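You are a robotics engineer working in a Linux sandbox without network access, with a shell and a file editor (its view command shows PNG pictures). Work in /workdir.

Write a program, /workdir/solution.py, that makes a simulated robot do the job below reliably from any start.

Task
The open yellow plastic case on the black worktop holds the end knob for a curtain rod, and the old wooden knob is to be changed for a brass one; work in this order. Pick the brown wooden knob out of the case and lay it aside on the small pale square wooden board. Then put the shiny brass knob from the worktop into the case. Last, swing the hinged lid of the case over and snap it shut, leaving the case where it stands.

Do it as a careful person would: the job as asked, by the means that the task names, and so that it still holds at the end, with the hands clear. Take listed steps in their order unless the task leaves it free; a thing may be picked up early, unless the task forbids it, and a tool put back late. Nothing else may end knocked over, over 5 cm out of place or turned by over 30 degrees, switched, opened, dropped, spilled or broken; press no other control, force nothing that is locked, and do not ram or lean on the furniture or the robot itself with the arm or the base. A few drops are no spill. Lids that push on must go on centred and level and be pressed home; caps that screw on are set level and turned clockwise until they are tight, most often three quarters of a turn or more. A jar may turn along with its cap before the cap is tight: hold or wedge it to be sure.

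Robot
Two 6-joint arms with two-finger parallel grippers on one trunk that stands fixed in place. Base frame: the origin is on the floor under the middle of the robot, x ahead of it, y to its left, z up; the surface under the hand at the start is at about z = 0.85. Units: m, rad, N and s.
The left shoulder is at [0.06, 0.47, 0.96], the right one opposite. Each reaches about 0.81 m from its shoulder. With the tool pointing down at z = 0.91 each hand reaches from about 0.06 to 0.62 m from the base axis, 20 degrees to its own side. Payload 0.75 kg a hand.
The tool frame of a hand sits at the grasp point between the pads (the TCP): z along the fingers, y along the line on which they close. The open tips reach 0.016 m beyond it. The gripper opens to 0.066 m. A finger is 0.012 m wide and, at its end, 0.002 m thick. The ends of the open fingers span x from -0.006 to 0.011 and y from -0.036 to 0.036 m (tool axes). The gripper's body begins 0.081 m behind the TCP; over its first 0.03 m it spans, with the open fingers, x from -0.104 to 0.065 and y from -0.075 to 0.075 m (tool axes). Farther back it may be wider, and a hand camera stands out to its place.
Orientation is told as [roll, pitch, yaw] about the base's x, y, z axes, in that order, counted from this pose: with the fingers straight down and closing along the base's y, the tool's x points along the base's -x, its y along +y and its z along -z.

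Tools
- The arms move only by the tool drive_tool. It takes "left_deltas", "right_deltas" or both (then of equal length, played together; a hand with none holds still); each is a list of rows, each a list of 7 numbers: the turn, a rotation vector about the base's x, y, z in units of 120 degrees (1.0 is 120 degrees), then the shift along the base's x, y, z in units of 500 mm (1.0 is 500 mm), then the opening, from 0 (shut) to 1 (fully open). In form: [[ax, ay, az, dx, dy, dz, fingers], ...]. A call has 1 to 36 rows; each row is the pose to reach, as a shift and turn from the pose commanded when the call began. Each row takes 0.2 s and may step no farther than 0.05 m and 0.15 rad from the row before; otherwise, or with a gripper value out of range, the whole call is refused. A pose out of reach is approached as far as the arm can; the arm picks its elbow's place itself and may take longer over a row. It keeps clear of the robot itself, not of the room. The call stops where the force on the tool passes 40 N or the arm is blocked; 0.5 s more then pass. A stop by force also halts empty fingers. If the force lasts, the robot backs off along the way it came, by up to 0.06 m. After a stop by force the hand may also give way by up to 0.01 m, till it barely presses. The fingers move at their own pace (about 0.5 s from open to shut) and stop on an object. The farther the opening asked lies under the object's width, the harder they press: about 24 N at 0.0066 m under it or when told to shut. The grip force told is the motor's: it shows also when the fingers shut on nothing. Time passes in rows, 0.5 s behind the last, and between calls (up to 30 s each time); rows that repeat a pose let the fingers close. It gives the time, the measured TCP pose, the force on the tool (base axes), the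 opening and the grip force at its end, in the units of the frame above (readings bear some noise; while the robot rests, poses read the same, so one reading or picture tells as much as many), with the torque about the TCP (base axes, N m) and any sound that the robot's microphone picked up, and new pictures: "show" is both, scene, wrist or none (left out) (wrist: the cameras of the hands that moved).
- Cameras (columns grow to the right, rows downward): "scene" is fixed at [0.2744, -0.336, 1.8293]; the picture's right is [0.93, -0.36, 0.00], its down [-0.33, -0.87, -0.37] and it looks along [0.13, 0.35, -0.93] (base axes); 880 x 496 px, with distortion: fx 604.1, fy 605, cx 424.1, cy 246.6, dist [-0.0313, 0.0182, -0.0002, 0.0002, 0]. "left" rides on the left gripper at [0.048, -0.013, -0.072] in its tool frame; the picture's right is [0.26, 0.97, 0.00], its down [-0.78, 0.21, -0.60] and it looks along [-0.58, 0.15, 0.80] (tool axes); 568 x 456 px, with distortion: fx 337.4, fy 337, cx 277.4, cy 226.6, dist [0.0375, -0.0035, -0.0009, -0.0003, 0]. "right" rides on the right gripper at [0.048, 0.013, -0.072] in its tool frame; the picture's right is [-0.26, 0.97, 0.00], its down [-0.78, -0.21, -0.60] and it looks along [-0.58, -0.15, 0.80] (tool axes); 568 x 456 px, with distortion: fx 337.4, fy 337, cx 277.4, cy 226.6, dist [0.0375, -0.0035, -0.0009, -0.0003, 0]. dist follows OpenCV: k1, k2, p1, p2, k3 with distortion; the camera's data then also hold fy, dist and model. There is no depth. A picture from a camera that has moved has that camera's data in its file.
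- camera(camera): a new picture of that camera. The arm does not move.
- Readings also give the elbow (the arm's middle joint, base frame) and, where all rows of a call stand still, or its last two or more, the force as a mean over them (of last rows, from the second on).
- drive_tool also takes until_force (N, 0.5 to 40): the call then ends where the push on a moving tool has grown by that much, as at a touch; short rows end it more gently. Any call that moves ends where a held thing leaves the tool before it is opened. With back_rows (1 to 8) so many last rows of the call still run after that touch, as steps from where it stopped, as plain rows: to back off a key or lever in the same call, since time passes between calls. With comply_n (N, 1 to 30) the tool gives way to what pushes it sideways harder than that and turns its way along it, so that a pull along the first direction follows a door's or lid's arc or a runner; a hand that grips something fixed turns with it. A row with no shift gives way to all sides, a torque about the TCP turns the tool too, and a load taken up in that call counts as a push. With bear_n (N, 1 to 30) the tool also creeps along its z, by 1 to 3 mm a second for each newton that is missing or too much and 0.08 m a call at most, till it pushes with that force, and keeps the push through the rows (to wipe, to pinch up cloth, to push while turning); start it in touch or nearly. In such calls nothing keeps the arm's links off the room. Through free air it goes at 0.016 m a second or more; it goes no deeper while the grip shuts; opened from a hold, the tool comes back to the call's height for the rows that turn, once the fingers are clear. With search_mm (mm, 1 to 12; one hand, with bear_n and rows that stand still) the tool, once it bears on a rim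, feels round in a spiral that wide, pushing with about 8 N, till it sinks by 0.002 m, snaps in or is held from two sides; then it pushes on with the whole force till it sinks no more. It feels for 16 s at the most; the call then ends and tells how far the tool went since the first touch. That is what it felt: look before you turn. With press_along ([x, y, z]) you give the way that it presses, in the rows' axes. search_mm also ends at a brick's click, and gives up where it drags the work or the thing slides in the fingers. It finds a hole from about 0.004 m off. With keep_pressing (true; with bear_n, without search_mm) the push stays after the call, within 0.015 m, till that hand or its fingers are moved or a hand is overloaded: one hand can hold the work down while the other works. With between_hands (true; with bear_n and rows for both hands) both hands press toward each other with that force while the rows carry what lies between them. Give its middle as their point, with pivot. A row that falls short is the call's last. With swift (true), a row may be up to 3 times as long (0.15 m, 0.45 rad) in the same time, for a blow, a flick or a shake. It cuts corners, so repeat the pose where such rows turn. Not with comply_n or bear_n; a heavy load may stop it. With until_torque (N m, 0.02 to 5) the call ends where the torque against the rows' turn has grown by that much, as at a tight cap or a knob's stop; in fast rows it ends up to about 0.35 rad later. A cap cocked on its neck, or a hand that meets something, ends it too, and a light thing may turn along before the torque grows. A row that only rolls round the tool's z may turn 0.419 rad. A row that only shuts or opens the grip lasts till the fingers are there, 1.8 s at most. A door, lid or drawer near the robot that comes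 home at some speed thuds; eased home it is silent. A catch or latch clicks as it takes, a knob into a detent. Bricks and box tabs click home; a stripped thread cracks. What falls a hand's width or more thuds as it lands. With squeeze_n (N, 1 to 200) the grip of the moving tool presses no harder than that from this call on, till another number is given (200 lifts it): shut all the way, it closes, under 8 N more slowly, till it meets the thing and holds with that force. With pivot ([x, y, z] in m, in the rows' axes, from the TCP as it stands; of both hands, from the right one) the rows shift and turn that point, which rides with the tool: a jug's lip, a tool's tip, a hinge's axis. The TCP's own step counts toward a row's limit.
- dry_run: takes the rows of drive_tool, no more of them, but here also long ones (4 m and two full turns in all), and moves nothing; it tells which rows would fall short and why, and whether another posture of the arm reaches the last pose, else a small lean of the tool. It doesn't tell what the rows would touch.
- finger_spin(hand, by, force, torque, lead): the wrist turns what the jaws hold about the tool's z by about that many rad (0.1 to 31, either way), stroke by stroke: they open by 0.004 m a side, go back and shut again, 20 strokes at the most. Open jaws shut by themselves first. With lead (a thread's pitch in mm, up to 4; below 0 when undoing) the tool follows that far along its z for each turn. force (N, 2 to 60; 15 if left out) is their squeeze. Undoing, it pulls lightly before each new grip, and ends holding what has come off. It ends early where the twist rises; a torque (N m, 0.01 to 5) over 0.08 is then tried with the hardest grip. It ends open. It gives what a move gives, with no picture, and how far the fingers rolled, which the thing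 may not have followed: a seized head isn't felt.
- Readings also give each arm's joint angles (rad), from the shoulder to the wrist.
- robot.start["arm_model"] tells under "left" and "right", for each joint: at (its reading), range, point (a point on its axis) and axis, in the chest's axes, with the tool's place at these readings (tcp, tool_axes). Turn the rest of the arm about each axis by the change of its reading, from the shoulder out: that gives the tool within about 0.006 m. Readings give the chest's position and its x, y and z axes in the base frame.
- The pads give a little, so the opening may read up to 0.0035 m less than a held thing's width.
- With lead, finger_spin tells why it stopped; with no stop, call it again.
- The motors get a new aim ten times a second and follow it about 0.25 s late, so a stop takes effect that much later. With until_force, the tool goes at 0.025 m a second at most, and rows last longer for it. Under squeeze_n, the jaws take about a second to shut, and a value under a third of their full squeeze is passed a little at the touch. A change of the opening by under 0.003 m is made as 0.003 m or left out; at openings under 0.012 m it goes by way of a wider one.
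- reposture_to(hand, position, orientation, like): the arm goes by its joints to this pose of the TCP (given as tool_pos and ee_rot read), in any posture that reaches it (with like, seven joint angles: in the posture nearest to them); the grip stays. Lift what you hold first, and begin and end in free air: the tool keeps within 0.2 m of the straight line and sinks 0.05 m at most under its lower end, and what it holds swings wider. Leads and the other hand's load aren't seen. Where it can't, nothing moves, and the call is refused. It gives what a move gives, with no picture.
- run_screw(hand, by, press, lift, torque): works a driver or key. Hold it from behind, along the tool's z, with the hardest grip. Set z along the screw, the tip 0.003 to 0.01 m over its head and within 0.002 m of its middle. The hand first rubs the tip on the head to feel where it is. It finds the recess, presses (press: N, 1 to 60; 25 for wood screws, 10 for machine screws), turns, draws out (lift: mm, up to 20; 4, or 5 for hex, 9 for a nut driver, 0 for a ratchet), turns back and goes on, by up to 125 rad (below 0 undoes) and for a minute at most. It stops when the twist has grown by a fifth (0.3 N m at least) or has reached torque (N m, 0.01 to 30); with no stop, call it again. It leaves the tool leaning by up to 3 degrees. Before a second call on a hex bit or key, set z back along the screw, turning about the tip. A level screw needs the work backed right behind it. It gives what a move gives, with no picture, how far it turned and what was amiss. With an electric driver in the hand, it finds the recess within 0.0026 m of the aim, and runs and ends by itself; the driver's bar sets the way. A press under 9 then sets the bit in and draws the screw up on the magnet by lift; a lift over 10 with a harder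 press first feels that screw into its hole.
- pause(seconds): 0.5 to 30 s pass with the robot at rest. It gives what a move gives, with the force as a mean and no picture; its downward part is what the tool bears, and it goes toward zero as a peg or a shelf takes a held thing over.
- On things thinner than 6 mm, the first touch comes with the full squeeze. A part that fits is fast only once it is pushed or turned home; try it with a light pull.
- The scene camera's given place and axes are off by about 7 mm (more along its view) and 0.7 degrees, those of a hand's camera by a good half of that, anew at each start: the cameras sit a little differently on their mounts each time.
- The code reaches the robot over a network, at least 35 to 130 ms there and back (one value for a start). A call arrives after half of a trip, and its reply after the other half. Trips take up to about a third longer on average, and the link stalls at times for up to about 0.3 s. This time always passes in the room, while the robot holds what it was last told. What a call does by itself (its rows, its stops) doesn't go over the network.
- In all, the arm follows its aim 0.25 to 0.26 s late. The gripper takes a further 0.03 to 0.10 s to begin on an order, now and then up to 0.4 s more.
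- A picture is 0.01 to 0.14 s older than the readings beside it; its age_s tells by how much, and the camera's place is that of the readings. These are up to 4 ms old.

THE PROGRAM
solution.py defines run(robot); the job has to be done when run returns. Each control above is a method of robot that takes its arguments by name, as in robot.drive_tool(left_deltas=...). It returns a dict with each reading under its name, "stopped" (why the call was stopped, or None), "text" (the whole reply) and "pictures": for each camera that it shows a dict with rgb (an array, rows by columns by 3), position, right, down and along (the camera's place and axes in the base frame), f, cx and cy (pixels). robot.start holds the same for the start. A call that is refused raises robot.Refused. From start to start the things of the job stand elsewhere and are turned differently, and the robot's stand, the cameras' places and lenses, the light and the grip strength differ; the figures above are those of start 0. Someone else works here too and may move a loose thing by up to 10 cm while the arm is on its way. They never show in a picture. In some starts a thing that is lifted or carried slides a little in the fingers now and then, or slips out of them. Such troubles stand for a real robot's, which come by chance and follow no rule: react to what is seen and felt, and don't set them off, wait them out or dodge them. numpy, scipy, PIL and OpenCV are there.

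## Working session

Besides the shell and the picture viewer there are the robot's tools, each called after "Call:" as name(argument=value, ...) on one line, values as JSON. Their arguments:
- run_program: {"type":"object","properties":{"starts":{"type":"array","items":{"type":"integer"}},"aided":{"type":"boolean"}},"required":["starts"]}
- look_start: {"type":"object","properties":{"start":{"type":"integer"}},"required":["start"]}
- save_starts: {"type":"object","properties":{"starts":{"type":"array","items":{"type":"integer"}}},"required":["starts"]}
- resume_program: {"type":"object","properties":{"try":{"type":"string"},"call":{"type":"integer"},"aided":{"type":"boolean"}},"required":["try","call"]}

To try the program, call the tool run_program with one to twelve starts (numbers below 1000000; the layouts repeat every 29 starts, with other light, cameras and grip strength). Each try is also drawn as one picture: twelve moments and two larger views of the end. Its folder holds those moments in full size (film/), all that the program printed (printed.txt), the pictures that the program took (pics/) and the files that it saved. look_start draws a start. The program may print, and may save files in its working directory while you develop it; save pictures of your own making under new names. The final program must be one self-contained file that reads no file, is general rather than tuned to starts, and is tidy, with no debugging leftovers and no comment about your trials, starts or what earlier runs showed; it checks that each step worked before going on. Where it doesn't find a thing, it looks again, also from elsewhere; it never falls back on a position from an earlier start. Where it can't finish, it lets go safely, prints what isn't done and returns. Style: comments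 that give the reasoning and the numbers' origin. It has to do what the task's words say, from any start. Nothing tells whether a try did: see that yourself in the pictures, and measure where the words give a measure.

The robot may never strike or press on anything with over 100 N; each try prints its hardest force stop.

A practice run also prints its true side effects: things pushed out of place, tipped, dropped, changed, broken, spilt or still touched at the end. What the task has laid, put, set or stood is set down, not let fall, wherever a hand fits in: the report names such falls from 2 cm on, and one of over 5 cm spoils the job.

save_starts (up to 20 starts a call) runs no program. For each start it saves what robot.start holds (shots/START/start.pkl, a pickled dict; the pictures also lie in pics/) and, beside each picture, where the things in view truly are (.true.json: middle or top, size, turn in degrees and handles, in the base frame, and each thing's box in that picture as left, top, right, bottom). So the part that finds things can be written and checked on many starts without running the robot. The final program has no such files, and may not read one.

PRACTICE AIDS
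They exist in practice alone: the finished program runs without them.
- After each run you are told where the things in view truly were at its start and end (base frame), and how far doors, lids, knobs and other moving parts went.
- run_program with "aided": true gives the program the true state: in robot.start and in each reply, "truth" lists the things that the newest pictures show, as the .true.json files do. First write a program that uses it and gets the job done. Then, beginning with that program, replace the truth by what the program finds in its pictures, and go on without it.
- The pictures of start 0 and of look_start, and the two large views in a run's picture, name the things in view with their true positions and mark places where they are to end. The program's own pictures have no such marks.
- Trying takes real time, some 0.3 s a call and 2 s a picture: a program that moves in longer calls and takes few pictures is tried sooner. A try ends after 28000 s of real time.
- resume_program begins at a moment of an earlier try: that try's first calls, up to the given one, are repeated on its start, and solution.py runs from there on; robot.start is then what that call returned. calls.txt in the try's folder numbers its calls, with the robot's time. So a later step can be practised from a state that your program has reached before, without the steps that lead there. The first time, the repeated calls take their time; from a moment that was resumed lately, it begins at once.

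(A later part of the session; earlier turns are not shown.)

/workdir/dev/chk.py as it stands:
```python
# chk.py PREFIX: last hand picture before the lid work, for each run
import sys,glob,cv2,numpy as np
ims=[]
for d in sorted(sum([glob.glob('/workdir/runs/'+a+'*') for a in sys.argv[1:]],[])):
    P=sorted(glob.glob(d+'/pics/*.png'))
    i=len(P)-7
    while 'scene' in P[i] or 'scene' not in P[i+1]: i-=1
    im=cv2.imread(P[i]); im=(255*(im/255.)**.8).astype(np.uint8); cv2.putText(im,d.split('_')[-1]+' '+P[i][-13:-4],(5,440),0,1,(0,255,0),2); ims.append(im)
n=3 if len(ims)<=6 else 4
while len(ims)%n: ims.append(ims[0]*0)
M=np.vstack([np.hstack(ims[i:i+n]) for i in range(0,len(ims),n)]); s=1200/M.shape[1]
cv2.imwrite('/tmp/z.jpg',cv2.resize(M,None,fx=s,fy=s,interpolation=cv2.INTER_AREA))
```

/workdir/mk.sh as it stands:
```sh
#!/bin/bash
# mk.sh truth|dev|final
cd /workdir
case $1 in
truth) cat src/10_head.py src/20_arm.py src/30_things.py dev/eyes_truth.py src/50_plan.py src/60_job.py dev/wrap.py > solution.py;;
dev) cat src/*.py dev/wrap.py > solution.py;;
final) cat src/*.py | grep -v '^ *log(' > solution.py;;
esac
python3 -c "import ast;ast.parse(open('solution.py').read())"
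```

Call:
run_program(starts=[307,318,329,340,351,362,373,384,395,406,417,428])

```text
start 307: the program ran to its end; ended at 197 s after 111 calls; force stops 0; side effects: none; picture: runs/021_start307/film.png
truly, at the start (base frame, m): cabinet knob middle [0.5, -0.05, 0.868], turned -90.0 degrees; ash test square middle [0.317, -0.33, 0.856], turned 122.0 degrees; cabinet knob middle [0.421, 0.068, 0.864], turned -29.0 degrees; lunch box middle [0.5, -0.05, 0.871], turned 0.0 degrees; lunch box lid middle [0.5, 0.062, 0.96], turned to 105.0 degrees (shut 0.0, open 105.0); timber moisture meter switch middle [0.546, 0.195, 0.885], turned to -0.0 degrees (shut 0.0, open 50.0); rail with started screws first screw middle [0.505, -0.43, 0.905], slid to 0.0 (shut 0.0, open 0.022); driver pack release button middle [0.529, 0.298, 0.887], slid to -0.0 (shut 0.0, open 0.004); timber moisture meter middle [0.576, 0.195, 0.863], turned 0.0 degrees; rail with started screws second screw middle [0.505, -0.49, 0.905], slid to 0.0 (shut 0.0, open 0.022)
truly, at the end (base frame, m): cabinet knob middle [0.319, -0.327, 0.876], turned -85.0 degrees; ash test square middle [0.317, -0.33, 0.856], turned 122.0 degrees; lunch box middle [0.502, -0.049, 0.872], turned 0.0 degrees; lunch box lid middle [0.502, -0.052, 0.917], turned to -0.0 degrees (shut 0.0, open 105.0); rail with started screws second screw middle [0.505, -0.49, 0.905], slid to 0.0 (shut 0.0, open 0.022); rail with started screws first screw middle [0.505, -0.43, 0.905], slid to 0.0 (shut 0.0, open 0.022); rail with started screws third screw middle [0.505, -0.55, 0.905], slid to 0.0 (shut 0.0, open 0.022); rail with started screws middle [0.505, -0.49, 0.87], turned -90.0 degrees; laser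 distance meter measure button middle [0.555, 0.49, 0.881], slid to -0.0 (shut 0.0, open 0.005); cordless tool battery pack middle [0.539, 0.354, 0.887], turned -90.0 degrees; driver pack release button middle [0.529, 0.298, 0.887], slid to -0.0 (shut 0.0, open 0.004); dusty laminate panel middle [0.35, -0.77, 0.859], turned -90.0 degrees; laser distance meter middle [0.57, 0.49, 0.863], turned 0.0 degrees
truly, parts that move: lunch box lid turns from 0 (shut) to 105 (open) degrees: 105 at the start, -0 to 105 on the way, -0 at the end; timber moisture meter switch turns from 0 (shut) to 50 (open) degrees: -0 at the start, -0 to -0 on the way, -0 at the end; rail with started screws first screw slides from 0 (shut) to 22 (open) mm: 0 at the start, 0 to 0 on the way, 0 at the end; driver pack release button slides from 0 (shut) to 4 (open) mm: -0 at the start, -0 to -0 on the way, -0 at the end; rail with started screws second screw slides from 0 (shut) to 22 (open) mm: 0 at the start, 0 to 0 on the way, 0 at the end; laser distance meter measure button slides from 0 (shut) to 5 (open) mm: -0 at the start, -0 to -0 on the way, -0 at the end; rail with started screws third screw slides from 0 (shut) to 22 (open) mm: 0 at the start, 0 to 0 on the way, 0 at the end; cordless screwdriver trigger slides from 0 (shut) to 7 (open) mm: -0 at the start, -0 to -0 on the way, -0 at the end
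Done: wooden knob on the board, brass knob in the case, lid snapped shut.

start 318: the program ran to its end; ended at 260 s after 142 calls; force stops 0; side effects: none; picture: runs/021_start318/film.png
truly, at the start (base frame, m): cabinet knob middle [0.55, 0.05, 0.868], turned -90.0 degrees; ash test square middle [0.391, -0.21, 0.856], turned -78.0 degrees; cabinet knob middle [0.462, 0.154, 0.864], turned 107.0 degrees; lunch box middle [0.55, 0.05, 0.871], turned 0.0 degrees; lunch box lid middle [0.55, 0.162, 0.96], turned to 105.0 degrees (shut 0.0, open 105.0); rail with started screws first screw middle [0.555, -0.33, 0.905], slid to 0.0 (shut 0.0, open 0.022)
truly, at the end (base frame, m): cabinet knob middle [0.391, -0.21, 0.876], turned -84.0 degrees; ash test square middle [0.391, -0.21, 0.856], turned -78.0 degrees; lunch box middle [0.551, 0.047, 0.872], turned 0.0 degrees; lunch box lid middle [0.551, 0.045, 0.917], turned to -0.0 degrees (shut 0.0, open 105.0); dusty laminate panel middle [0.4, -0.67, 0.859], turned -90.0 degrees; rail with started screws third screw middle [0.555, -0.45, 0.905], slid to 0.0 (shut 0.0, open 0.022); rail with started screws second screw middle [0.555, -0.39, 0.905], slid to 0.0 (shut 0.0, open 0.022); rail with started screws first screw middle [0.555, -0.33, 0.905], slid to 0.0 (shut 0.0, open 0.022); rail with started screws middle [0.555, -0.39, 0.87], turned -90.0 degrees; driver pack release button middle [0.579, 0.398, 0.887], slid to -0.0 (shut 0.0, open 0.004); cordless tool battery pack middle [0.589, 0.454, 0.887], turned -90.0 degrees
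truly, parts that move: lunch box lid turns from 0 (shut) to 105 (open) degrees: 105 at the start, -0 to 105 on the way, -0 at the end; rail with started screws first screw slides from 0 (shut) to 22 (open) mm: 0 at the start, 0 to 0 on the way, 0 at the end; driver pack release button slides from 0 (shut) to 4 (open) mm: -0 at the start, -0 to -0 on the way, -0 at the end; rail with started screws third screw slides from 0 (shut) to 22 (open) mm: 0 at the start, 0 to 0 on the way, 0 at the end; rail with started screws second screw slides from 0 (shut) to 22 (open) mm: 0 at the start, 0 to 0 on the way, 0 at the end; worktop second top drawer slides from 0 (shut) to 367 (open) mm: 0 at the start, 0 to 0 on the way, 0 at the end; timber moisture meter switch turns from 0 (shut) to 50 (open) degrees: -0 at the start, -0 to -0 on the way, -0 at the end; worktop second middle drawer slides from 0 (shut) to 367 (open) mm: 0 at the start, 0 to 0 on the way, 0 at the end
Stopped while moving the brass knob: stopped in row 5 (left hand): the held thing left the tool; the commanded pose is now the measured one
Done: wooden knob on the board, brass knob in the case, lid snapped shut.

start 329: the program ran to its end; ended at 156 s after 94 calls; force stops 0; side effects: none; picture: runs/021_start329/film.png
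truly, at the start (base frame, m): cabinet knob middle [0.5, 0.0, 0.868], turned -90.0 degrees; ash test square middle [0.364, -0.199, 0.856], turned 123.0 degrees; cabinet knob middle [0.314, 0.215, 0.864], turned 178.0 degrees; lunch box middle [0.5, 0.0, 0.871], turned 0.0 degrees; lunch box lid middle [0.5, 0.112, 0.96], turned to 105.0 degrees (shut 0.0, open 105.0); timber moisture meter switch middle [0.546, 0.245, 0.885], turned to -0.0 degrees (shut 0.0, open 50.0); timber moisture meter middle [0.576, 0.245, 0.863], turned 0.0 degrees; driver pack release button middle [0.529, 0.348, 0.887], slid to -0.0 (shut 0.0, open 0.004)
truly, at the end (base frame, m): cabinet knob middle [0.358, -0.195, 0.876], turned -83.0 degrees; ash test square middle [0.364, -0.199, 0.856], turned 123.0 degrees; lunch box middle [0.5, 0.0, 0.872], turned 0.0 degrees; lunch box lid middle [0.5, -0.003, 0.917], turned to -0.0 degrees (shut 0.0, open 105.0); rail with started screws second screw middle [0.505, -0.44, 0.905], slid to 0.0 (shut 0.0, open 0.022); rail with started screws third screw middle [0.505, -0.5, 0.905], slid to 0.0 (shut 0.0, open 0.022); rail with started screws first screw middle [0.505, -0.38, 0.905], slid to 0.0 (shut 0.0, open 0.022); rail with started screws middle [0.505, -0.44, 0.87], turned -90.0 degrees; dusty laminate panel middle [0.35, -0.72, 0.859], turned -90.0 degrees; cordless tool battery pack middle [0.539, 0.404, 0.887], turned -90.0 degrees; driver pack release button middle [0.529, 0.348, 0.887], slid to -0.0 (shut 0.0, open 0.004); laser distance meter measure button middle [0.555, 0.54, 0.881], slid to -0.0 (shut 0.0, open 0.005); laser distance meter middle [0.57, 0.54, 0.863], turned 0.0 degrees
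truly, parts that move: lunch box lid turns from 0 (shut) to 105 (open) degrees: 105 at the start, -0 to 105 on the way, -0 at the end; timber moisture meter switch turns from 0 (shut) to 50 (open) degrees: -0 at the start, -0 to -0 on the way, -0 at the end; driver pack release button slides from 0 (shut) to 4 (open) mm: -0 at the start, -0 to -0 on the way, -0 at the end; laser distance meter measure button slides from 0 (shut) to 5 (open) mm: -0 at the start, -0 to -0 on the way, -0 at the end; worktop second top drawer slides from 0 (shut) to 367 (open) mm: 0 at the start, 0 to 0 on the way, 0 at the end; cordless screwdriver trigger slides from 0 (shut) to 7 (open) mm: -0 at the start, -0 to -0 on the way, -0 at the end; worktop first top drawer slides from 0 (shut) to 367 (open) mm: 0 at the start, 0 to 0 on the way, 0 at the end; cordless screwdriver direction switch turns from 0 (shut) to 50 (open) degrees: -0 at the start, -0 to -0 on the way, -0 at the end
Done: wooden knob on the board, brass knob in the case, lid snapped shut.

start 340: the program ran to its end; ended at 130 s after 77 calls; force stops 0; side effects: none; picture: runs/021_start340/film.png
truly, at the start (base frame, m): cabinet knob middle [0.55, 0.0, 0.868], turned -90.0 degrees; ash test square middle [0.479, -0.245, 0.856], turned -101.0 degrees; cabinet knob middle [0.344, 0.151, 0.864], turned 78.0 degrees; lunch box middle [0.55, 0.0, 0.871], turned 0.0 degrees; lunch box lid middle [0.55, 0.112, 0.96], turned to 105.0 degrees (shut 0.0, open 105.0); timber moisture meter switch middle [0.596, 0.245, 0.885], turned to -0.0 degrees (shut 0.0, open 50.0)
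truly, at the end (base frame, m): cabinet knob middle [0.483, -0.247, 0.876], turned -136.0 degrees; ash test square middle [0.479, -0.245, 0.856], turned -101.0 degrees; lunch box middle [0.553, 0.002, 0.872], turned 0.0 degrees; lunch box lid middle [0.553, -0.001, 0.917], turned to -0.0 degrees (shut 0.0, open 105.0); rail with started screws second screw middle [0.555, -0.44, 0.905], slid to 0.0 (shut 0.0, open 0.022); rail with started screws third screw middle [0.555, -0.5, 0.905], slid to 0.0 (shut 0.0, open 0.022); rail with started screws first screw middle [0.555, -0.38, 0.905], slid to 0.0 (shut 0.0, open 0.022); dusty laminate panel middle [0.4, -0.72, 0.859], turned -90.0 degrees; rail with started screws middle [0.555, -0.44, 0.87], turned -90.0 degrees; cordless tool battery pack middle [0.589, 0.404, 0.887], turned -90.0 degrees; driver pack release button middle [0.579, 0.348, 0.887], slid to -0.0 (shut 0.0, open 0.004)
truly, parts that move: lunch box lid turns from 0 (shut) to 105 (open) degrees: 105 at the start, -0 to 105 on the way, -0 at the end; timber moisture meter switch turns from 0 (shut) to 50 (open) degrees: -0 at the start, -0 to -0 on the way, -0 at the end; driver pack release button slides from 0 (shut) to 4 (open) mm: -0 at the start, -0 to -0 on the way, -0 at the end; laser distance meter measure button slides from 0 (shut) to 5 (open) mm: -0 at the start, -0 to -0 on the way, -0 at the end; rail with started screws third screw slides from 0 (shut) to 22 (open) mm: 0 at the start, 0 to 0 on the way, 0 at the end; rail with started screws second screw slides from 0 (shut) to 22 (open) mm: 0 at the start, 0 to 0 on the way, 0 at the end; rail with started screws first screw slides from 0 (shut) to 22 (open) mm: 0 at the start, 0 to 0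 on the way, 0 at the end; worktop second top drawer slides from 0 (shut) to 367 (open) mm: 0 at the start, 0 to 0 on the way, 0 at the end
Done: wooden knob on the board, brass knob in the case, lid snapped shut.

start 351: the program ran to its end; ended at 145 s after 88 calls; force stops 0; side effects: none; picture: runs/021_start351/film.png
truly, at the start (base frame, m): cabinet knob middle [0.5, 0.0, 0.868], turned -90.0 degrees; ash test square middle [0.353, -0.226, 0.856], turned 40.0 degrees; cabinet knob middle [0.373, 0.199, 0.864], turned -11.0 degrees; lunch box middle [0.5, 0.0, 0.871], turned 0.0 degrees; lunch box lid middle [0.5, 0.112, 0.96], turned to 105.0 degrees (shut 0.0, open 105.0); timber moisture meter switch middle [0.546, 0.245, 0.885], turned to -0.0 degrees (shut 0.0, open 50.0); rail with started screws first screw middle [0.505, -0.38, 0.905], slid to 0.0 (shut 0.0, open 0.022); timber moisture meter middle [0.576, 0.245, 0.863], turned 0.0 degrees; driver pack release button middle [0.529, 0.348, 0.887], slid to -0.0 (shut 0.0, open 0.004)
truly, at the end (base frame, m): cabinet knob middle [0.355, -0.223, 0.876], turned -77.0 degrees; ash test square middle [0.353, -0.226, 0.856], turned 40.0 degrees; lunch box middle [0.505, 0.005, 0.872], turned 0.0 degrees; lunch box lid middle [0.505, 0.002, 0.917], turned to -0.0 degrees (shut 0.0, open 105.0); rail with started screws third screw middle [0.505, -0.5, 0.905], slid to 0.0 (shut 0.0, open 0.022); rail with started screws second screw middle [0.505, -0.44, 0.905], slid to 0.0 (shut 0.0, open 0.022); rail with started screws first screw middle [0.505, -0.38, 0.905], slid to 0.0 (shut 0.0, open 0.022); rail with started screws middle [0.505, -0.44, 0.87], turned -90.0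 degrees; dusty laminate panel middle [0.35, -0.72, 0.859], turned -90.0 degrees; cordless tool battery pack middle [0.539, 0.404, 0.887], turned -90.0 degrees; driver pack release button middle [0.529, 0.348, 0.887], slid to -0.0 (shut 0.0, open 0.004); laser distance meter measure button middle [0.555, 0.54, 0.881], slid to -0.0 (shut 0.0, open 0.005); laser distance meter middle [0.57, 0.54, 0.863], turned 0.0 degrees
truly, parts that move: lunch box lid turns from 0 (shut) to 105 (open) degrees: 105 at the start, -0 to 105 on the way, -0 at the end; timber moisture meter switch turns from 0 (shut) to 50 (open) degrees: -0 at the start, -0 to -0 on the way, -0 at the end; rail with started screws first screw slides from 0 (shut) to 22 (open) mm: 0 at the start, 0 to 0 on the way, 0 at the end; driver pack release button slides from 0 (shut) to 4 (open) mm: -0 at the start, -0 to -0 on the way, -0 at the end; laser distance meter measure button slides from 0 (shut) to 5 (open) mm: -0 at the start, -0 to -0 on the way, -0 at the end; rail with started screws third screw slides from 0 (shut) to 22 (open) mm: 0 at the start, 0 to 0 on the way, 0 at the end; rail with started screws second screw slides from 0 (shut) to 22 (open) mm: 0 at the start, 0 to 0 on the way, 0 at the end; worktop second top drawer slides from 0 (shut) to 367 (open) mm: 0 at the start, 0 to 0 on the way, 0 at the end
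Done: wooden knob on the board, brass knob in the case, lid snapped shut.

start 362: the program ran to its end; ended at 139 s after 76 calls; force stops 0; side effects: none; picture: runs/021_start362/film.png
truly, at the start (base frame, m): cabinet knob middle [0.5, 0.0, 0.868], turned -90.0 degrees; ash test square middle [0.328, -0.325, 0.856], turned 75.0 degrees; cabinet knob middle [0.374, 0.101, 0.864], turned -114.0 degrees; lunch box middle [0.5, 0.0, 0.871], turned 0.0 degrees; lunch box lid middle [0.5, 0.112, 0.96], turned to 105.0 degrees (shut 0.0, open 105.0); timber moisture meter switch middle [0.546, 0.245, 0.885], turned to -0.0 degrees (shut 0.0, open 50.0); rail with started screws first screw middle [0.505, -0.38, 0.905], slid to 0.0 (shut 0.0, open 0.022); timber moisture meter middle [0.576, 0.245, 0.863], turned 0.0 degrees; driver pack release button middle [0.529, 0.348, 0.887], slid to -0.0 (shut 0.0, open 0.004)
truly, at the end (base frame, m): cabinet knob middle [0.326, -0.333, 0.876], turned -79.0 degrees; ash test square middle [0.328, -0.325, 0.856], turned 75.0 degrees; lunch box middle [0.5, 0.0, 0.872], turned 0.0 degrees; lunch box lid middle [0.5, -0.003, 0.917], turned to -0.0 degrees (shut 0.0, open 105.0); rail with started screws second screw middle [0.505, -0.44, 0.905], slid to 0.0 (shut 0.0, open 0.022); rail with started screws third screw middle [0.505, -0.5, 0.905], slid to 0.0 (shut 0.0, open 0.022); rail with started screws first screw middle [0.505, -0.38, 0.905], slid to 0.0 (shut 0.0, open 0.022); rail with started screws middle [0.505, -0.44, 0.87], turned -90.0 degrees; dusty laminate panel middle [0.35, -0.72, 0.859], turned -90.0 degrees; cordless tool battery pack middle [0.539, 0.404, 0.887], turned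 -90.0 degrees; driver pack release button middle [0.529, 0.348, 0.887], slid to -0.0 (shut 0.0, open 0.004); laser distance meter measure button middle [0.555, 0.54, 0.881], slid to -0.0 (shut 0.0, open 0.005); laser distance meter middle [0.57, 0.54, 0.863], turned 0.0 degrees
truly, parts that move: lunch box lid turns from 0 (shut) to 105 (open) degrees: 105 at the start, -0 to 105 on the way, -0 at the end; timber moisture meter switch turns from 0 (shut) to 50 (open) degrees: -0 at the start, -0 to -0 on the way, -0 at the end; rail with started screws first screw slides from 0 (shut) to 22 (open) mm: 0 at the start, 0 to 0 on the way, 0 at the end; driver pack release button slides from 0 (shut) to 4 (open) mm: -0 at the start, -0 to -0 on the way, -0 at the end; laser distance meter measure button slides from 0 (shut) to 5 (open) mm: -0 at the start, -0 to -0 on the way, -0 at the end; rail with started screws third screw slides from 0 (shut) to 22 (open) mm: 0 at the start, 0 to 0 on the way, 0 at the end; rail with started screws second screw slides from 0 (shut) to 22 (open) mm: 0 at the start, 0 to 0 on the way, 0 at the end; worktop second top drawer slides from 0 (shut) to 367 (open) mm: 0 at the start, 0 to 0 on the way, 0 at the end
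Done: wooden knob on the board, brass knob in the case, lid snapped shut.

start 373: the program ran to its end; ended at 165 s after 106 calls; force stops 1, the hardest at 40 N; side effects: none; picture: runs/021_start373/film.png
truly, at the start (base frame, m): cabinet knob middle [0.5, 0.05, 0.868], turned -90.0 degrees; ash test square middle [0.308, -0.197, 0.856], turned 39.0 degrees; cabinet knob middle [0.313, 0.271, 0.864], turned -75.0 degrees; lunch box middle [0.5, 0.05, 0.871], turned 0.0 degrees; lunch box lid middle [0.5, 0.162, 0.96], turned to 105.0 degrees (shut 0.0, open 105.0); timber moisture meter switch middle [0.546, 0.295, 0.885], turned to -0.0 degrees (shut 0.0, open 50.0); timber moisture meter middle [0.576, 0.295, 0.863], turned 0.0 degrees
truly, at the end (base frame, m): cabinet knob middle [0.308, -0.194, 0.876], turned -72.0 degrees; ash test square middle [0.308, -0.197, 0.856], turned 39.0 degrees; lunch box middle [0.501, 0.048, 0.872], turned 0.0 degrees; lunch box lid middle [0.501, 0.045, 0.917], turned to -0.0 degrees (shut 0.0, open 105.0); rail with started screws third screw middle [0.505, -0.45, 0.905], slid to 0.0 (shut 0.0, open 0.022); rail with started screws second screw middle [0.505, -0.39, 0.905], slid to 0.0 (shut 0.0, open 0.022); dusty laminate panel middle [0.35, -0.67, 0.859], turned -90.0 degrees; rail with started screws first screw middle [0.505, -0.33, 0.905], slid to 0.0 (shut 0.0, open 0.022); rail with started screws middle [0.505, -0.39, 0.87], turned -90.0 degrees; driver pack release button middle [0.529, 0.398, 0.887], slid to -0.0 (shut 0.0, open 0.004); cordless tool battery pack middle [0.539, 0.454, 0.887], turned -90.0 degrees; laser distance meter measure button middle [0.555, 0.59, 0.881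], slid to -0.0 (shut 0.0, open 0.005); timber moisture meter switch middle [0.546, 0.295, 0.885], turned to -0.0 degrees (shut 0.0, open 50.0); plywood backing board middle [0.6, -0.41, 0.859], turned -90.0 degrees; laser distance meter middle [0.57, 0.59, 0.863], turned 0.0 degrees
truly, parts that move: lunch box lid turns from 0 (shut) to 105 (open) degrees: 105 at the start, -0 to 105 on the way, -0 at the end; timber moisture meter switch turns from 0 (shut) to 50 (open) degrees: -0 at the start, -0 to -0 on the way, -0 at the end; driver pack release button slides from 0 (shut) to 4 (open) mm: -0 at the start, -0 to -0 on the way, -0 at the end; laser distance meter measure button slides from 0 (shut) to 5 (open) mm: -0 at the start, -0 to -0 on the way, -0 at the end; worktop second top drawer slides from 0 (shut) to 367 (open) mm: 0 at the start, 0 to 0 on the way, 0 at the end; hot glue gun trigger slides from 0 (shut) to 14 (open) mm: -0 at the start, -0 to -0 on the way, -0 at the end; worktop first top drawer slides from 0 (shut) to 367 (open) mm: 0 at the start, 0 to 0 on the way, 0 at the end; cordless screwdriver trigger slides from 0 (shut) to 7 (open) mm: -0 at the start, -0 to -0 on the way, -0 at the end
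Stopped while moving the wooden knob: stopped in row 4 (right hand): the force on the tool passed its limit at 40 N (the readings are from after the stop); the commanded pose is now the measured one
Done: wooden knob on the board, brass knob in the case, lid snapped shut.

start 384: the program ran to its end; ended at 156 s after 93 calls; force stops 0; side effects: none; picture: runs/021_start384/film.png
truly, at the start (base frame, m): cabinet knob middle [0.5, 0.05, 0.868], turned -90.0 degrees; ash test square middle [0.379, -0.164, 0.856], turned 67.0 degrees; cabinet knob middle [0.363, 0.191, 0.864], turned 10.0 degrees; lunch box middle [0.5, 0.05, 0.871], turned 0.0 degrees; lunch box lid middle [0.5, 0.162, 0.96], turned to 105.0 degrees (shut 0.0, open 105.0); timber moisture meter switch middle [0.546, 0.295, 0.885], turned to -0.0 degrees (shut 0.0, open 50.0); timber moisture meter middle [0.576, 0.295, 0.863], turned 0.0 degrees; driver pack release button middle [0.529, 0.398, 0.887], slid to -0.0 (shut 0.0, open 0.004); rail with started screws first screw middle [0.505, -0.33, 0.905], slid to 0.0 (shut 0.0, open 0.022); cordless tool battery pack middle [0.539, 0.454, 0.887], turned -90.0 degrees
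truly, at the end (base frame, m): cabinet knob middle [0.379, -0.159, 0.876], turned -77.0 degrees; ash test square middle [0.379, -0.164, 0.856], turned 67.0 degrees; lunch box middle [0.502, 0.046, 0.872], turned 0.0 degrees; lunch box lid middle [0.502, 0.043, 0.917], turned to -0.0 degrees (shut 0.0, open 105.0); rail with started screws third screw middle [0.505, -0.45, 0.905], slid to 0.0 (shut 0.0, open 0.022); rail with started screws second screw middle [0.505, -0.39, 0.905], slid to 0.0 (shut 0.0, open 0.022); dusty laminate panel middle [0.35, -0.67, 0.859], turned -90.0 degrees; rail with started screws first screw middle [0.505, -0.33, 0.905], slid to 0.0 (shut 0.0, open 0.022); rail with started screws middle [0.505, -0.39, 0.87], turned -90.0 degrees; driver pack release button middle [0.529, 0.398, 0.887], slid to -0.0 (shut 0.0, open 0.004); cordless tool battery pack middle [0.539, 0.454, 0.887], turned -90.0 degrees; laser distance meter measure button middle [0.555, 0.59, 0.881], slid to -0.0 (shut 0.0, open 0.005); timber moisture meter switch middle [0.546, 0.295, 0.885], turned to -0.0 degrees (shut 0.0, open 50.0); laser distance meter middle [0.57, 0.59, 0.863], turned 0.0 degrees
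truly, parts that move: lunch box lid turns from 0 (shut) to 105 (open) degrees: 105 at the start, -0 to 105 on the way, -0 at the end; timber moisture meter switch turns from 0 (shut) to 50 (open) degrees: -0 at the start, -0 to -0 on the way, -0 at the end; driver pack release button slides from 0 (shut) to 4 (open) mm: -0 at the start, -0 to -0 on the way, -0 at the end; rail with started screws first screw slides from 0 (shut) to 22 (open) mm: 0 at the start, 0 to 0 on the way, 0 at the end; laser distance meter measure button slides from 0 (shut) to 5 (open) mm: -0 at the start, -0 to -0 on the way, -0 at the end; hot glue gun trigger slides from 0 (shut) to 14 (open) mm: -0 at the start, -0 to -0 on the way, -0 at the end; cordless screwdriver trigger slides from 0 (shut) to 7 (open) mm: -0 at the start, -0 to -0 on the way, -0 at the end; cordless screwdriver direction switch turns from 0 (shut) to 50 (open) degrees: -0 at the start, -0 to -0 on the way, -0 at the end
Done: wooden knob on the board, brass knob in the case, lid snapped shut.

start 395: the program ran to its end; ended at 146 s after 84 calls; force stops 0; side effects: none; picture: runs/021_start395/film.png
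truly, at the start (base frame, m): cabinet knob middle [0.55, 0.0, 0.868], turned -90.0 degrees; ash test square middle [0.332, -0.193, 0.856], turned -158.0 degrees; cabinet knob middle [0.364, 0.281, 0.864], turned -6.0 degrees; lunch box middle [0.55, 0.0, 0.871], turned 0.0 degrees; lunch box lid middle [0.55, 0.112, 0.96], turned to 105.0 degrees (shut 0.0, open 105.0); timber moisture meter switch middle [0.596, 0.245, 0.885], turned to -0.0 degrees (shut 0.0, open 50.0); driver pack release button middle [0.579, 0.348, 0.887], slid to -0.0 (shut 0.0, open 0.004); timber moisture meter middle [0.626, 0.245, 0.863], turned 0.0 degrees; cordless tool battery pack middle [0.589, 0.404, 0.887], turned -90.0 degrees
truly, at the end (base frame, m): cabinet knob middle [0.333, -0.193, 0.876], turned -128.0 degrees; ash test square middle [0.332, -0.193, 0.856], turned -158.0 degrees; lunch box middle [0.552, 0.002, 0.872], turned 0.0 degrees; lunch box lid middle [0.552, -0.001, 0.917], turned to -0.0 degrees (shut 0.0, open 105.0); rail with started screws third screw middle [0.555, -0.5, 0.905], slid to 0.0 (shut 0.0, open 0.022); rail with started screws second screw middle [0.555, -0.44, 0.905], slid to 0.0 (shut 0.0, open 0.022); rail with started screws first screw middle [0.555, -0.38, 0.905], slid to 0.0 (shut 0.0, open 0.022); dusty laminate panel middle [0.4, -0.72, 0.859], turned -90.0 degrees; rail with started screws middle [0.555, -0.44, 0.87], turned -90.0 degrees; cordless tool battery pack middle [0.589, 0.404, 0.887], turned -90.0 degrees; driver pack release button middle [0.579, 0.348, 0.887], slid to -0.0 (shut 0.0, open 0.004)
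truly, parts that move: lunch box lid turns from 0 (shut) to 105 (open) degrees: 105 at the start, -0 to 105 on the way, -0 at the end; timber moisture meter switch turns from 0 (shut) to 50 (open) degrees: -0 at the start, -0 to -0 on the way, -0 at the end; driver pack release button slides from 0 (shut) to 4 (open) mm: -0 at the start, -0 to -0 on the way, -0 at the end; laser distance meter measure button slides from 0 (shut) to 5 (open) mm: -0 at the start, -0 to -0 on the way, -0 at the end; rail with started screws third screw slides from 0 (shut) to 22 (open) mm: 0 at the start, 0 to 0 on the way, 0 at the end; rail with started screws second screw slides from 0 (shut) to 22 (open) mm: 0 at the start, 0 to 0 on the way, 0 at the end; rail with started screws first screw slides from 0 (shut) to 22 (open) mm: 0 at the start, 0 to 0 on the way, 0 at the end; worktop second top drawer slides from 0 (shut) to 367 (open) mm: 0 at the start, 0 to 0 on the way, 0 at the end
Done: wooden knob on the board, brass knob in the case, lid snapped shut.

start 406: the program ran to its end; ended at 186 s after 106 calls; force stops 0; side effects: none; picture: runs/021_start406/film.png
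truly, at the start (base frame, m): cabinet knob middle [0.5, -0.05, 0.868], turned -90.0 degrees; ash test square middle [0.42, -0.259, 0.856], turned 134.0 degrees; cabinet knob middle [0.42, 0.196, 0.864], turned -32.0 degrees; lunch box middle [0.5, -0.05, 0.871], turned 0.0 degrees; lunch box lid middle [0.5, 0.062, 0.96], turned to 105.0 degrees (shut 0.0, open 105.0); timber moisture meter switch middle [0.546, 0.195, 0.885], turned to -0.0 degrees (shut 0.0, open 50.0); rail with started screws first screw middle [0.505, -0.43, 0.905], slid to 0.0 (shut 0.0, open 0.022); driver pack release button middle [0.529, 0.298, 0.887], slid to -0.0 (shut 0.0, open 0.004); timber moisture meter middle [0.576, 0.195, 0.863], turned 0.0 degrees; cordless tool battery pack middle [0.539, 0.354, 0.887], turned -90.0 degrees; rail with started screws second screw middle [0.505, -0.49, 0.905], slid to 0.0 (shut 0.0, open 0.022)
truly, at the end (base frame, m): cabinet knob middle [0.422, -0.256, 0.876], turned -87.0 degrees; ash test square middle [0.42, -0.259, 0.856], turned 134.0 degrees; lunch box middle [0.501, -0.049, 0.872], turned 0.0 degrees; lunch box lid middle [0.501, -0.052, 0.917], turned to -0.0 degrees (shut 0.0, open 105.0); rail with started screws second screw middle [0.505, -0.49, 0.905], slid to 0.0 (shut 0.0, open 0.022); rail with started screws first screw middle [0.505, -0.43, 0.905], slid to 0.0 (shut 0.0, open 0.022); rail with started screws third screw middle [0.505, -0.55, 0.905], slid to 0.0 (shut 0.0, open 0.022); rail with started screws middle [0.505, -0.49, 0.87], turned -90.0 degrees; laser distance meter measure button middle [0.555, 0.49, 0.881], slid to -0.0 (shut 0.0, open 0.005); cordless tool battery pack middle [0.539, 0.354, 0.887],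 turned -90.0 degrees; driver pack release button middle [0.529, 0.298, 0.887], slid to -0.0 (shut 0.0, open 0.004); dusty laminate panel middle [0.35, -0.77, 0.859], turned -90.0 degrees; laser distance meter middle [0.57, 0.49, 0.863], turned 0.0 degrees
truly, parts that move: lunch box lid turns from 0 (shut) to 105 (open) degrees: 105 at the start, -0 to 105 on the way, -0 at the end; timber moisture meter switch turns from 0 (shut) to 50 (open) degrees: -0 at the start, -0 to -0 on the way, -0 at the end; rail with started screws first screw slides from 0 (shut) to 22 (open) mm: 0 at the start, 0 to 0 on the way, 0 at the end; driver pack release button slides from 0 (shut) to 4 (open) mm: -0 at the start, -0 to -0 on the way, -0 at the end; rail with started screws second screw slides from 0 (shut) to 22 (open) mm: 0 at the start, 0 to 0 on the way, 0 at the end; laser distance meter measure button slides from 0 (shut) to 5 (open) mm: -0 at the start, -0 to -0 on the way, -0 at the end; rail with started screws third screw slides from 0 (shut) to 22 (open) mm: 0 at the start, 0 to 0 on the way, 0 at the end; cordless screwdriver trigger slides from 0 (shut) to 7 (open) mm: -0 at the start, -0 to -0 on the way, -0 at the end
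Done: wooden knob on the board, brass knob in the case, lid snapped shut.

start 417: the program ran to its end; ended at 135 s after 79 calls; force stops 0; side effects: none; picture: runs/021_start417/film.png
truly, at the start (base frame, m): cabinet knob middle [0.5, 0.0, 0.868], turned -90.0 degrees; ash test square middle [0.33, -0.287, 0.856], turned -120.0 degrees; cabinet knob middle [0.311, 0.277, 0.864], turned 17.0 degrees; lunch box middle [0.5, 0.0, 0.871], turned 0.0 degrees; lunch box lid middle [0.5, 0.112, 0.96], turned to 105.0 degrees (shut 0.0, open 105.0); timber moisture meter switch middle [0.546, 0.245, 0.885], turned to -0.0 degrees (shut 0.0, open 50.0); rail with started screws first screw middle [0.505, -0.38, 0.905], slid to 0.0 (shut 0.0, open 0.022); timber moisture meter middle [0.576, 0.245, 0.863], turned 0.0 degrees; driver pack release button middle [0.529, 0.348, 0.887], slid to -0.0 (shut 0.0, open 0.004)
truly, at the end (base frame, m): cabinet knob middle [0.332, -0.283, 0.876], turned -83.0 degrees; ash test square middle [0.33, -0.287, 0.856], turned -120.0 degrees; lunch box middle [0.5, 0.0, 0.872], turned 0.0 degrees; lunch box lid middle [0.5, -0.003, 0.917], turned to -0.0 degrees (shut 0.0, open 105.0); rail with started screws second screw middle [0.505, -0.44, 0.905], slid to 0.0 (shut 0.0, open 0.022); rail with started screws third screw middle [0.505, -0.5, 0.905], slid to 0.0 (shut 0.0, open 0.022); rail with started screws first screw middle [0.505, -0.38, 0.905], slid to 0.0 (shut 0.0, open 0.022); rail with started screws middle [0.505, -0.44, 0.87], turned -90.0 degrees; cordless tool battery pack middle [0.539, 0.404, 0.887], turned -90.0 degrees; dusty laminate panel middle [0.35, -0.72, 0.859], turned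 -90.0 degrees; driver pack release button middle [0.529, 0.348, 0.887], slid to -0.0 (shut 0.0, open 0.004); laser distance meter measure button middle [0.555, 0.54, 0.881], slid to -0.0 (shut 0.0, open 0.005); laser distance meter middle [0.57, 0.54, 0.863], turned 0.0 degrees
truly, parts that move: lunch box lid turns from 0 (shut) to 105 (open) degrees: 105 at the start, -0 to 105 on the way, -0 at the end; timber moisture meter switch turns from 0 (shut) to 50 (open) degrees: -0 at the start, -0 to -0 on the way, -0 at the end; rail with started screws first screw slides from 0 (shut) to 22 (open) mm: 0 at the start, 0 to 0 on the way, 0 at the end; driver pack release button slides from 0 (shut) to 4 (open) mm: -0 at the start, -0 to -0 on the way, -0 at the end; laser distance meter measure button slides from 0 (shut) to 5 (open) mm: -0 at the start, -0 to -0 on the way, -0 at the end; rail with started screws second screw slides from 0 (shut) to 22 (open) mm: 0 at the start, 0 to 0 on the way, 0 at the end; rail with started screws third screw slides from 0 (shut) to 22 (open) mm: 0 at the start, 0 to 0 on the way, 0 at the end; worktop second top drawer slides from 0 (shut) to 367 (open) mm: 0 at the start, 0 to 0 on the way, 0 at the end
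Done: wooden knob on the board, brass knob in the case, lid snapped shut.

start 428: the program ran to its end; ended at 136 s after 82 calls; force stops 0; side effects: none; picture: runs/021_start428/film.png
truly, at the start (base frame, m): cabinet knob middle [0.5, 0.05, 0.868], turned -90.0 degrees; ash test square middle [0.319, -0.118, 0.856], turned -67.0 degrees; cabinet knob middle [0.335, 0.222, 0.864], turned -50.0 degrees; lunch box middle [0.5, 0.05, 0.871], turned 0.0 degrees; lunch box lid middle [0.5, 0.162, 0.96], turned to 105.0 degrees (shut 0.0, open 105.0); timber moisture meter switch middle [0.546, 0.295, 0.885], turned to -0.0 degrees (shut 0.0, open 50.0); rail with started screws first screw middle [0.505, -0.33, 0.905], slid to 0.0 (shut 0.0, open 0.022); timber moisture meter middle [0.576, 0.295, 0.863], turned 0.0 degrees; driver pack release button middle [0.529, 0.398, 0.887], slid to -0.0 (shut 0.0, open 0.004); rail with started screws second screw middle [0.505, -0.39, 0.905], slid to 0.0 (shut 0.0, open 0.022)
truly, at the end (base frame, m): cabinet knob middle [0.321, -0.119, 0.876], turned -163.0 degrees; ash test square middle [0.319, -0.118, 0.856], turned -67.0 degrees; lunch box middle [0.501, 0.047, 0.871], turned 0.0 degrees; lunch box lid middle [0.501, 0.044, 0.917], turned to -0.0 degrees (shut 0.0, open 105.0); rail with started screws third screw middle [0.505, -0.45, 0.905], slid to 0.0 (shut 0.0, open 0.022); dusty laminate panel middle [0.35, -0.67, 0.859], turned -90.0 degrees; rail with started screws second screw middle [0.505, -0.39, 0.905], slid to 0.0 (shut 0.0, open 0.022); rail with started screws first screw middle [0.505, -0.33, 0.905], slid to 0.0 (shut 0.0, open 0.022); rail with started screws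 middle [0.505, -0.39, 0.87], turned -90.0 degrees; driver pack release button middle [0.529, 0.398, 0.887], slid to -0.0 (shut 0.0, open 0.004); cordless tool battery pack middle [0.539, 0.454, 0.887], turned -90.0 degrees; laser distance meter measure button middle [0.555, 0.59, 0.881], slid to -0.0 (shut 0.0, open 0.005); timber moisture meter switch middle [0.546, 0.295, 0.885], turned to -0.0 degrees (shut 0.0, open 50.0); laser distance meter middle [0.57, 0.59, 0.863], turned 0.0 degrees
truly, parts that move: lunch box lid turns from 0 (shut) to 105 (open) degrees: 105 at the start, -0 to 105 on the way, -0 at the end; timber moisture meter switch turns from 0 (shut) to 50 (open) degrees: -0 at the start, -0 to -0 on the way, -0 at the end; rail with started screws first screw slides from 0 (shut) to 22 (open) mm: 0 at the start, 0 to 0 on the way, 0 at the end; driver pack release button slides from 0 (shut) to 4 (open) mm: -0 at the start, -0 to -0 on the way, -0 at the end; rail with started screws second screw slides from 0 (shut) to 22 (open) mm: 0 at the start, 0 to 0 on the way, 0 at the end; laser distance meter measure button slides from 0 (shut) to 5 (open) mm: -0 at the start, -0 to -0 on the way, -0 at the end; rail with started screws third screw slides from 0 (shut) to 22 (open) mm: 0 at the start, 0 to 0 on the way, 0 at the end; worktop second top drawer slides from 0 (shut) to 367 (open) mm: 0 at the start, 0 to 0 on the way, 0 at the end
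Done: wooden knob on the board, brass knob in the case, lid snapped shut.
```

```bash
cd /workdir; python3 dev/chk.py 021; sed -n 1,45p runs/021_start373/calls.txt | cut -c1-260; ls runs/021_start373/pics | grep png | head -20 | tr '\n' ' '; ls runs/021_start373/film
```

```text
1 3.2 s drive_tool
2 6.6 s drive_tool
3 6.6 s camera
4 6.9 s camera
5 7.0 s camera
6 16.4 s drive_tool
7 16.5 s camera
8 18.4 s drive_tool
9 18.5 s camera
10 20.3 s drive_tool
11 20.4 s camera
12 22.2 s drive_tool
13 22.3 s camera
14 23.8 s drive_tool
15 23.8 s camera
16 25.4 s drive_tool
17 26.6 s drive_tool
18 27.6 s drive_tool
19 28.9 s drive_tool
20 29.9 s drive_tool
21 30.8 s drive_tool
22 31.8 s drive_tool
23 32.7 s drive_tool
24 33.7 s drive_tool
25 34.6 s drive_tool
26 35.6 s drive_tool
27 36.5 s drive_tool
28 38.1 s drive_tool
29 40.2 s drive_tool
30 42.6 s drive_tool
31 42.6 s camera
32 47.9 s drive_tool
33 48.0 s camera
34 49.7 s drive_tool
35 49.7 s camera
36 51.5 s drive_tool
37 51.5 s camera
38 52.9 s drive_tool
39 53.0 s camera
40 54.8 s drive_tool
41 56.9 s drive_tool
42 58.1 s drive_tool
43 61.9 s drive_tool
44 61.9 s camera
45 63.9 s drive_tool
000_left.png 000_right.png 000_scene.png 004_scene.png 005_scene.png 006_scene.png 009_right.png 011_right.png 013_right.png 016_right.png 018_right.png 037_right.png 040_right.png 042_right.png 044_right.png 047_right.png 053_right.png 056_right.png 064_right.png 067_scene.png 00_0s.png
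01_7s.png
02_22s.png
03_33s.png
04_53s.png
05_70s.png
06_88s.png
07_106s.png
08_126s.png
09_136s.png
10_158s.png
11_165s.png
```

View /tmp/z.jpg

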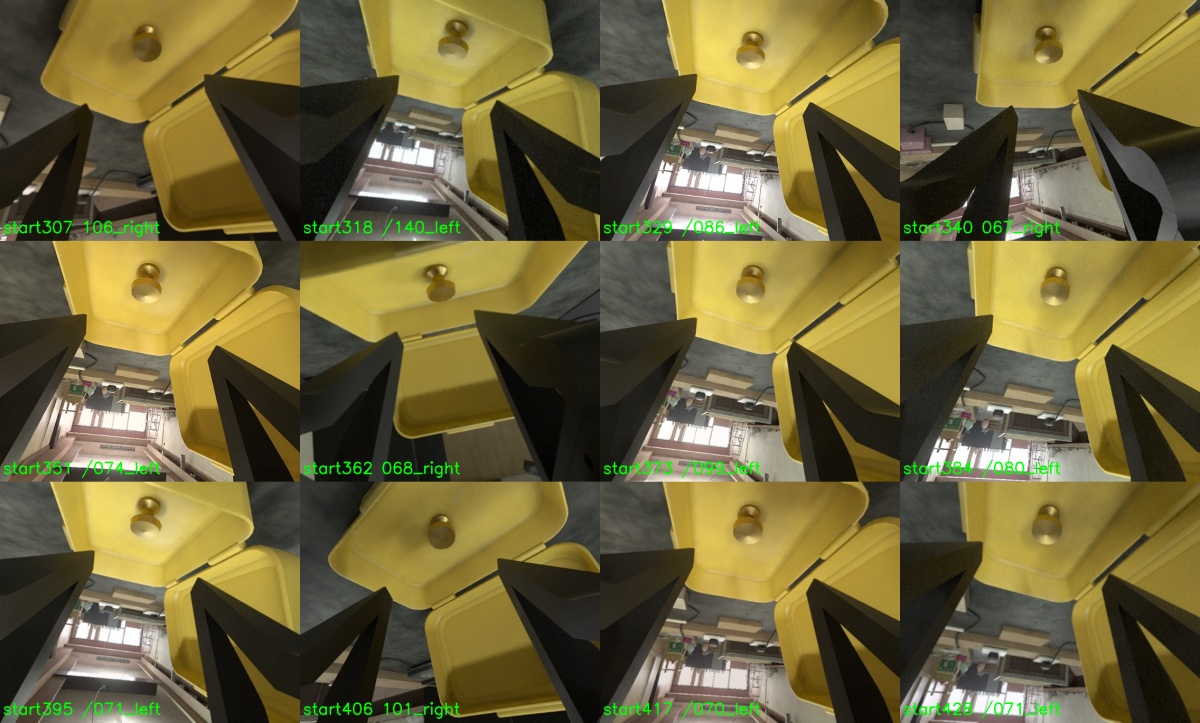

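```bash
cd /workdir; cp solution.py /tmp/final_021.py; ./mk.sh dev; python3 - <<'E'
import cv2, numpy as np
d='runs/021_start373/'
ims=[cv2.resize(cv2.imread(d+'pics/'+n+'.png'),(500,400)) for n in ['016_right','018_right','037_right']]
f=[cv2.resize(cv2.imread(d+'film/'+n+'.png'),(750,423)) for n in ['02_22s','03_33s']]
cv2.imwrite('/tmp/z.jpg',np.vstack([np.hstack(ims),np.hstack(f)]))
E
```

```text
(no output)
```

View /tmp/z.jpg

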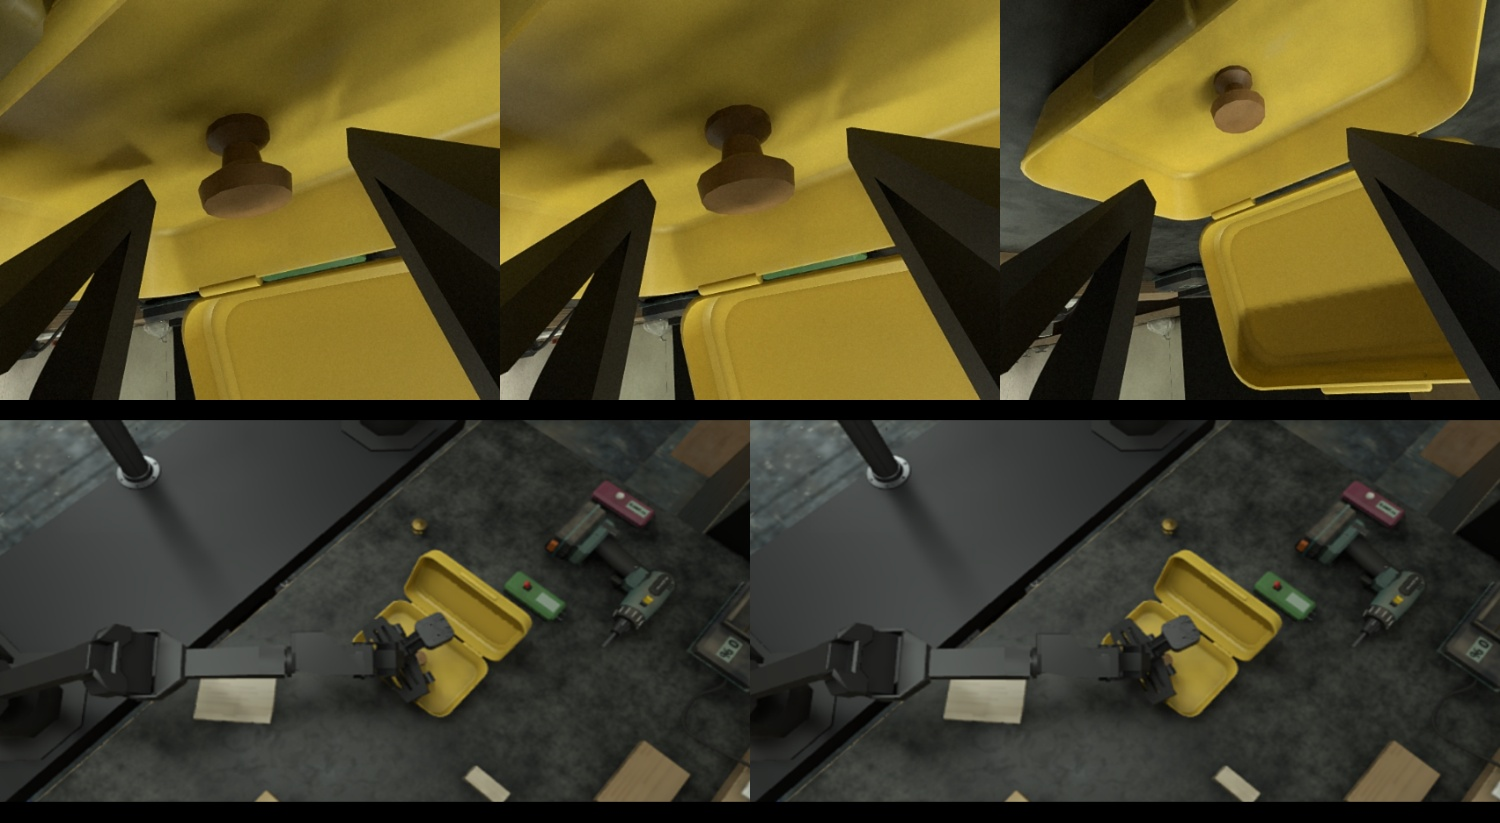

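Call:
run_program(starts=[373])

```text
start 373: the program ran to its end; ended at 135 s after 80 calls; force stops 0; side effects: none; picture: runs/022_start373/film.png
truly, at the start (base frame, m): cabinet knob middle [0.5, 0.05, 0.868], turned -90.0 degrees; ash test square middle [0.308, -0.197, 0.856], turned 39.0 degrees; cabinet knob middle [0.313, 0.271, 0.864], turned -75.0 degrees; lunch box middle [0.5, 0.05, 0.871], turned 0.0 degrees; lunch box lid middle [0.5, 0.162, 0.96], turned to 105.0 degrees (shut 0.0, open 105.0); timber moisture meter switch middle [0.546, 0.295, 0.885], turned to -0.0 degrees (shut 0.0, open 50.0); timber moisture meter middle [0.576, 0.295, 0.863], turned 0.0 degrees
truly, at the end (base frame, m): cabinet knob middle [0.31, -0.194, 0.876], turned -62.0 degrees; ash test square middle [0.308, -0.197, 0.856], turned 39.0 degrees; lunch box middle [0.501, 0.049, 0.872], turned 0.0 degrees; lunch box lid middle [0.501, 0.046, 0.917], turned to -0.0 degrees (shut 0.0, open 105.0); rail with started screws third screw middle [0.505, -0.45, 0.905], slid to 0.0 (shut 0.0, open 0.022); rail with started screws second screw middle [0.505, -0.39, 0.905], slid to 0.0 (shut 0.0, open 0.022); dusty laminate panel middle [0.35, -0.67, 0.859], turned -90.0 degrees; rail with started screws first screw middle [0.505, -0.33, 0.905], slid to 0.0 (shut 0.0, open 0.022); rail with started screws middle [0.505, -0.39, 0.87], turned -90.0 degrees; driver pack release button middle [0.529, 0.398, 0.887], slid to -0.0 (shut 0.0, open 0.004); cordless tool battery pack middle [0.539, 0.454, 0.887], turned -90.0 degrees; laser distance meter measure button middle [0.555, 0.59, 0.881], slid to -0.0 (shut 0.0, open 0.005); timber moisture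 meter switch middle [0.546, 0.295, 0.885], turned to -0.0 degrees (shut 0.0, open 50.0); plywood backing board middle [0.6, -0.41, 0.859], turned -90.0 degrees; laser distance meter middle [0.57, 0.59, 0.863], turned 0.0 degrees
truly, parts that move: lunch box lid turns from 0 (shut) to 105 (open) degrees: 105 at the start, -0 to 105 on the way, -0 at the end; timber moisture meter switch turns from 0 (shut) to 50 (open) degrees: -0 at the start, -0 to -0 on the way, -0 at the end; driver pack release button slides from 0 (shut) to 4 (open) mm: -0 at the start, -0 to -0 on the way, -0 at the end; laser distance meter measure button slides from 0 (shut) to 5 (open) mm: -0 at the start, -0 to -0 on the way, -0 at the end; worktop second top drawer slides from 0 (shut) to 367 (open) mm: 0 at the start, 0 to 0 on the way, 0 at the end; hot glue gun trigger slides from 0 (shut) to 14 (open) mm: -0 at the start, -0 to -0 on the way, -0 at the end; cordless screwdriver trigger slides from 0 (shut) to 7 (open) mm: -0 at the start, -0 to -0 on the way, -0 at the end; worktop first top drawer slides from 0 (shut) to 367 (open) mm: 0 at the start, 0 to 0 on the way, 0 at the end
Done: wooden knob on the board, brass knob in the case, lid snapped shut.
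```

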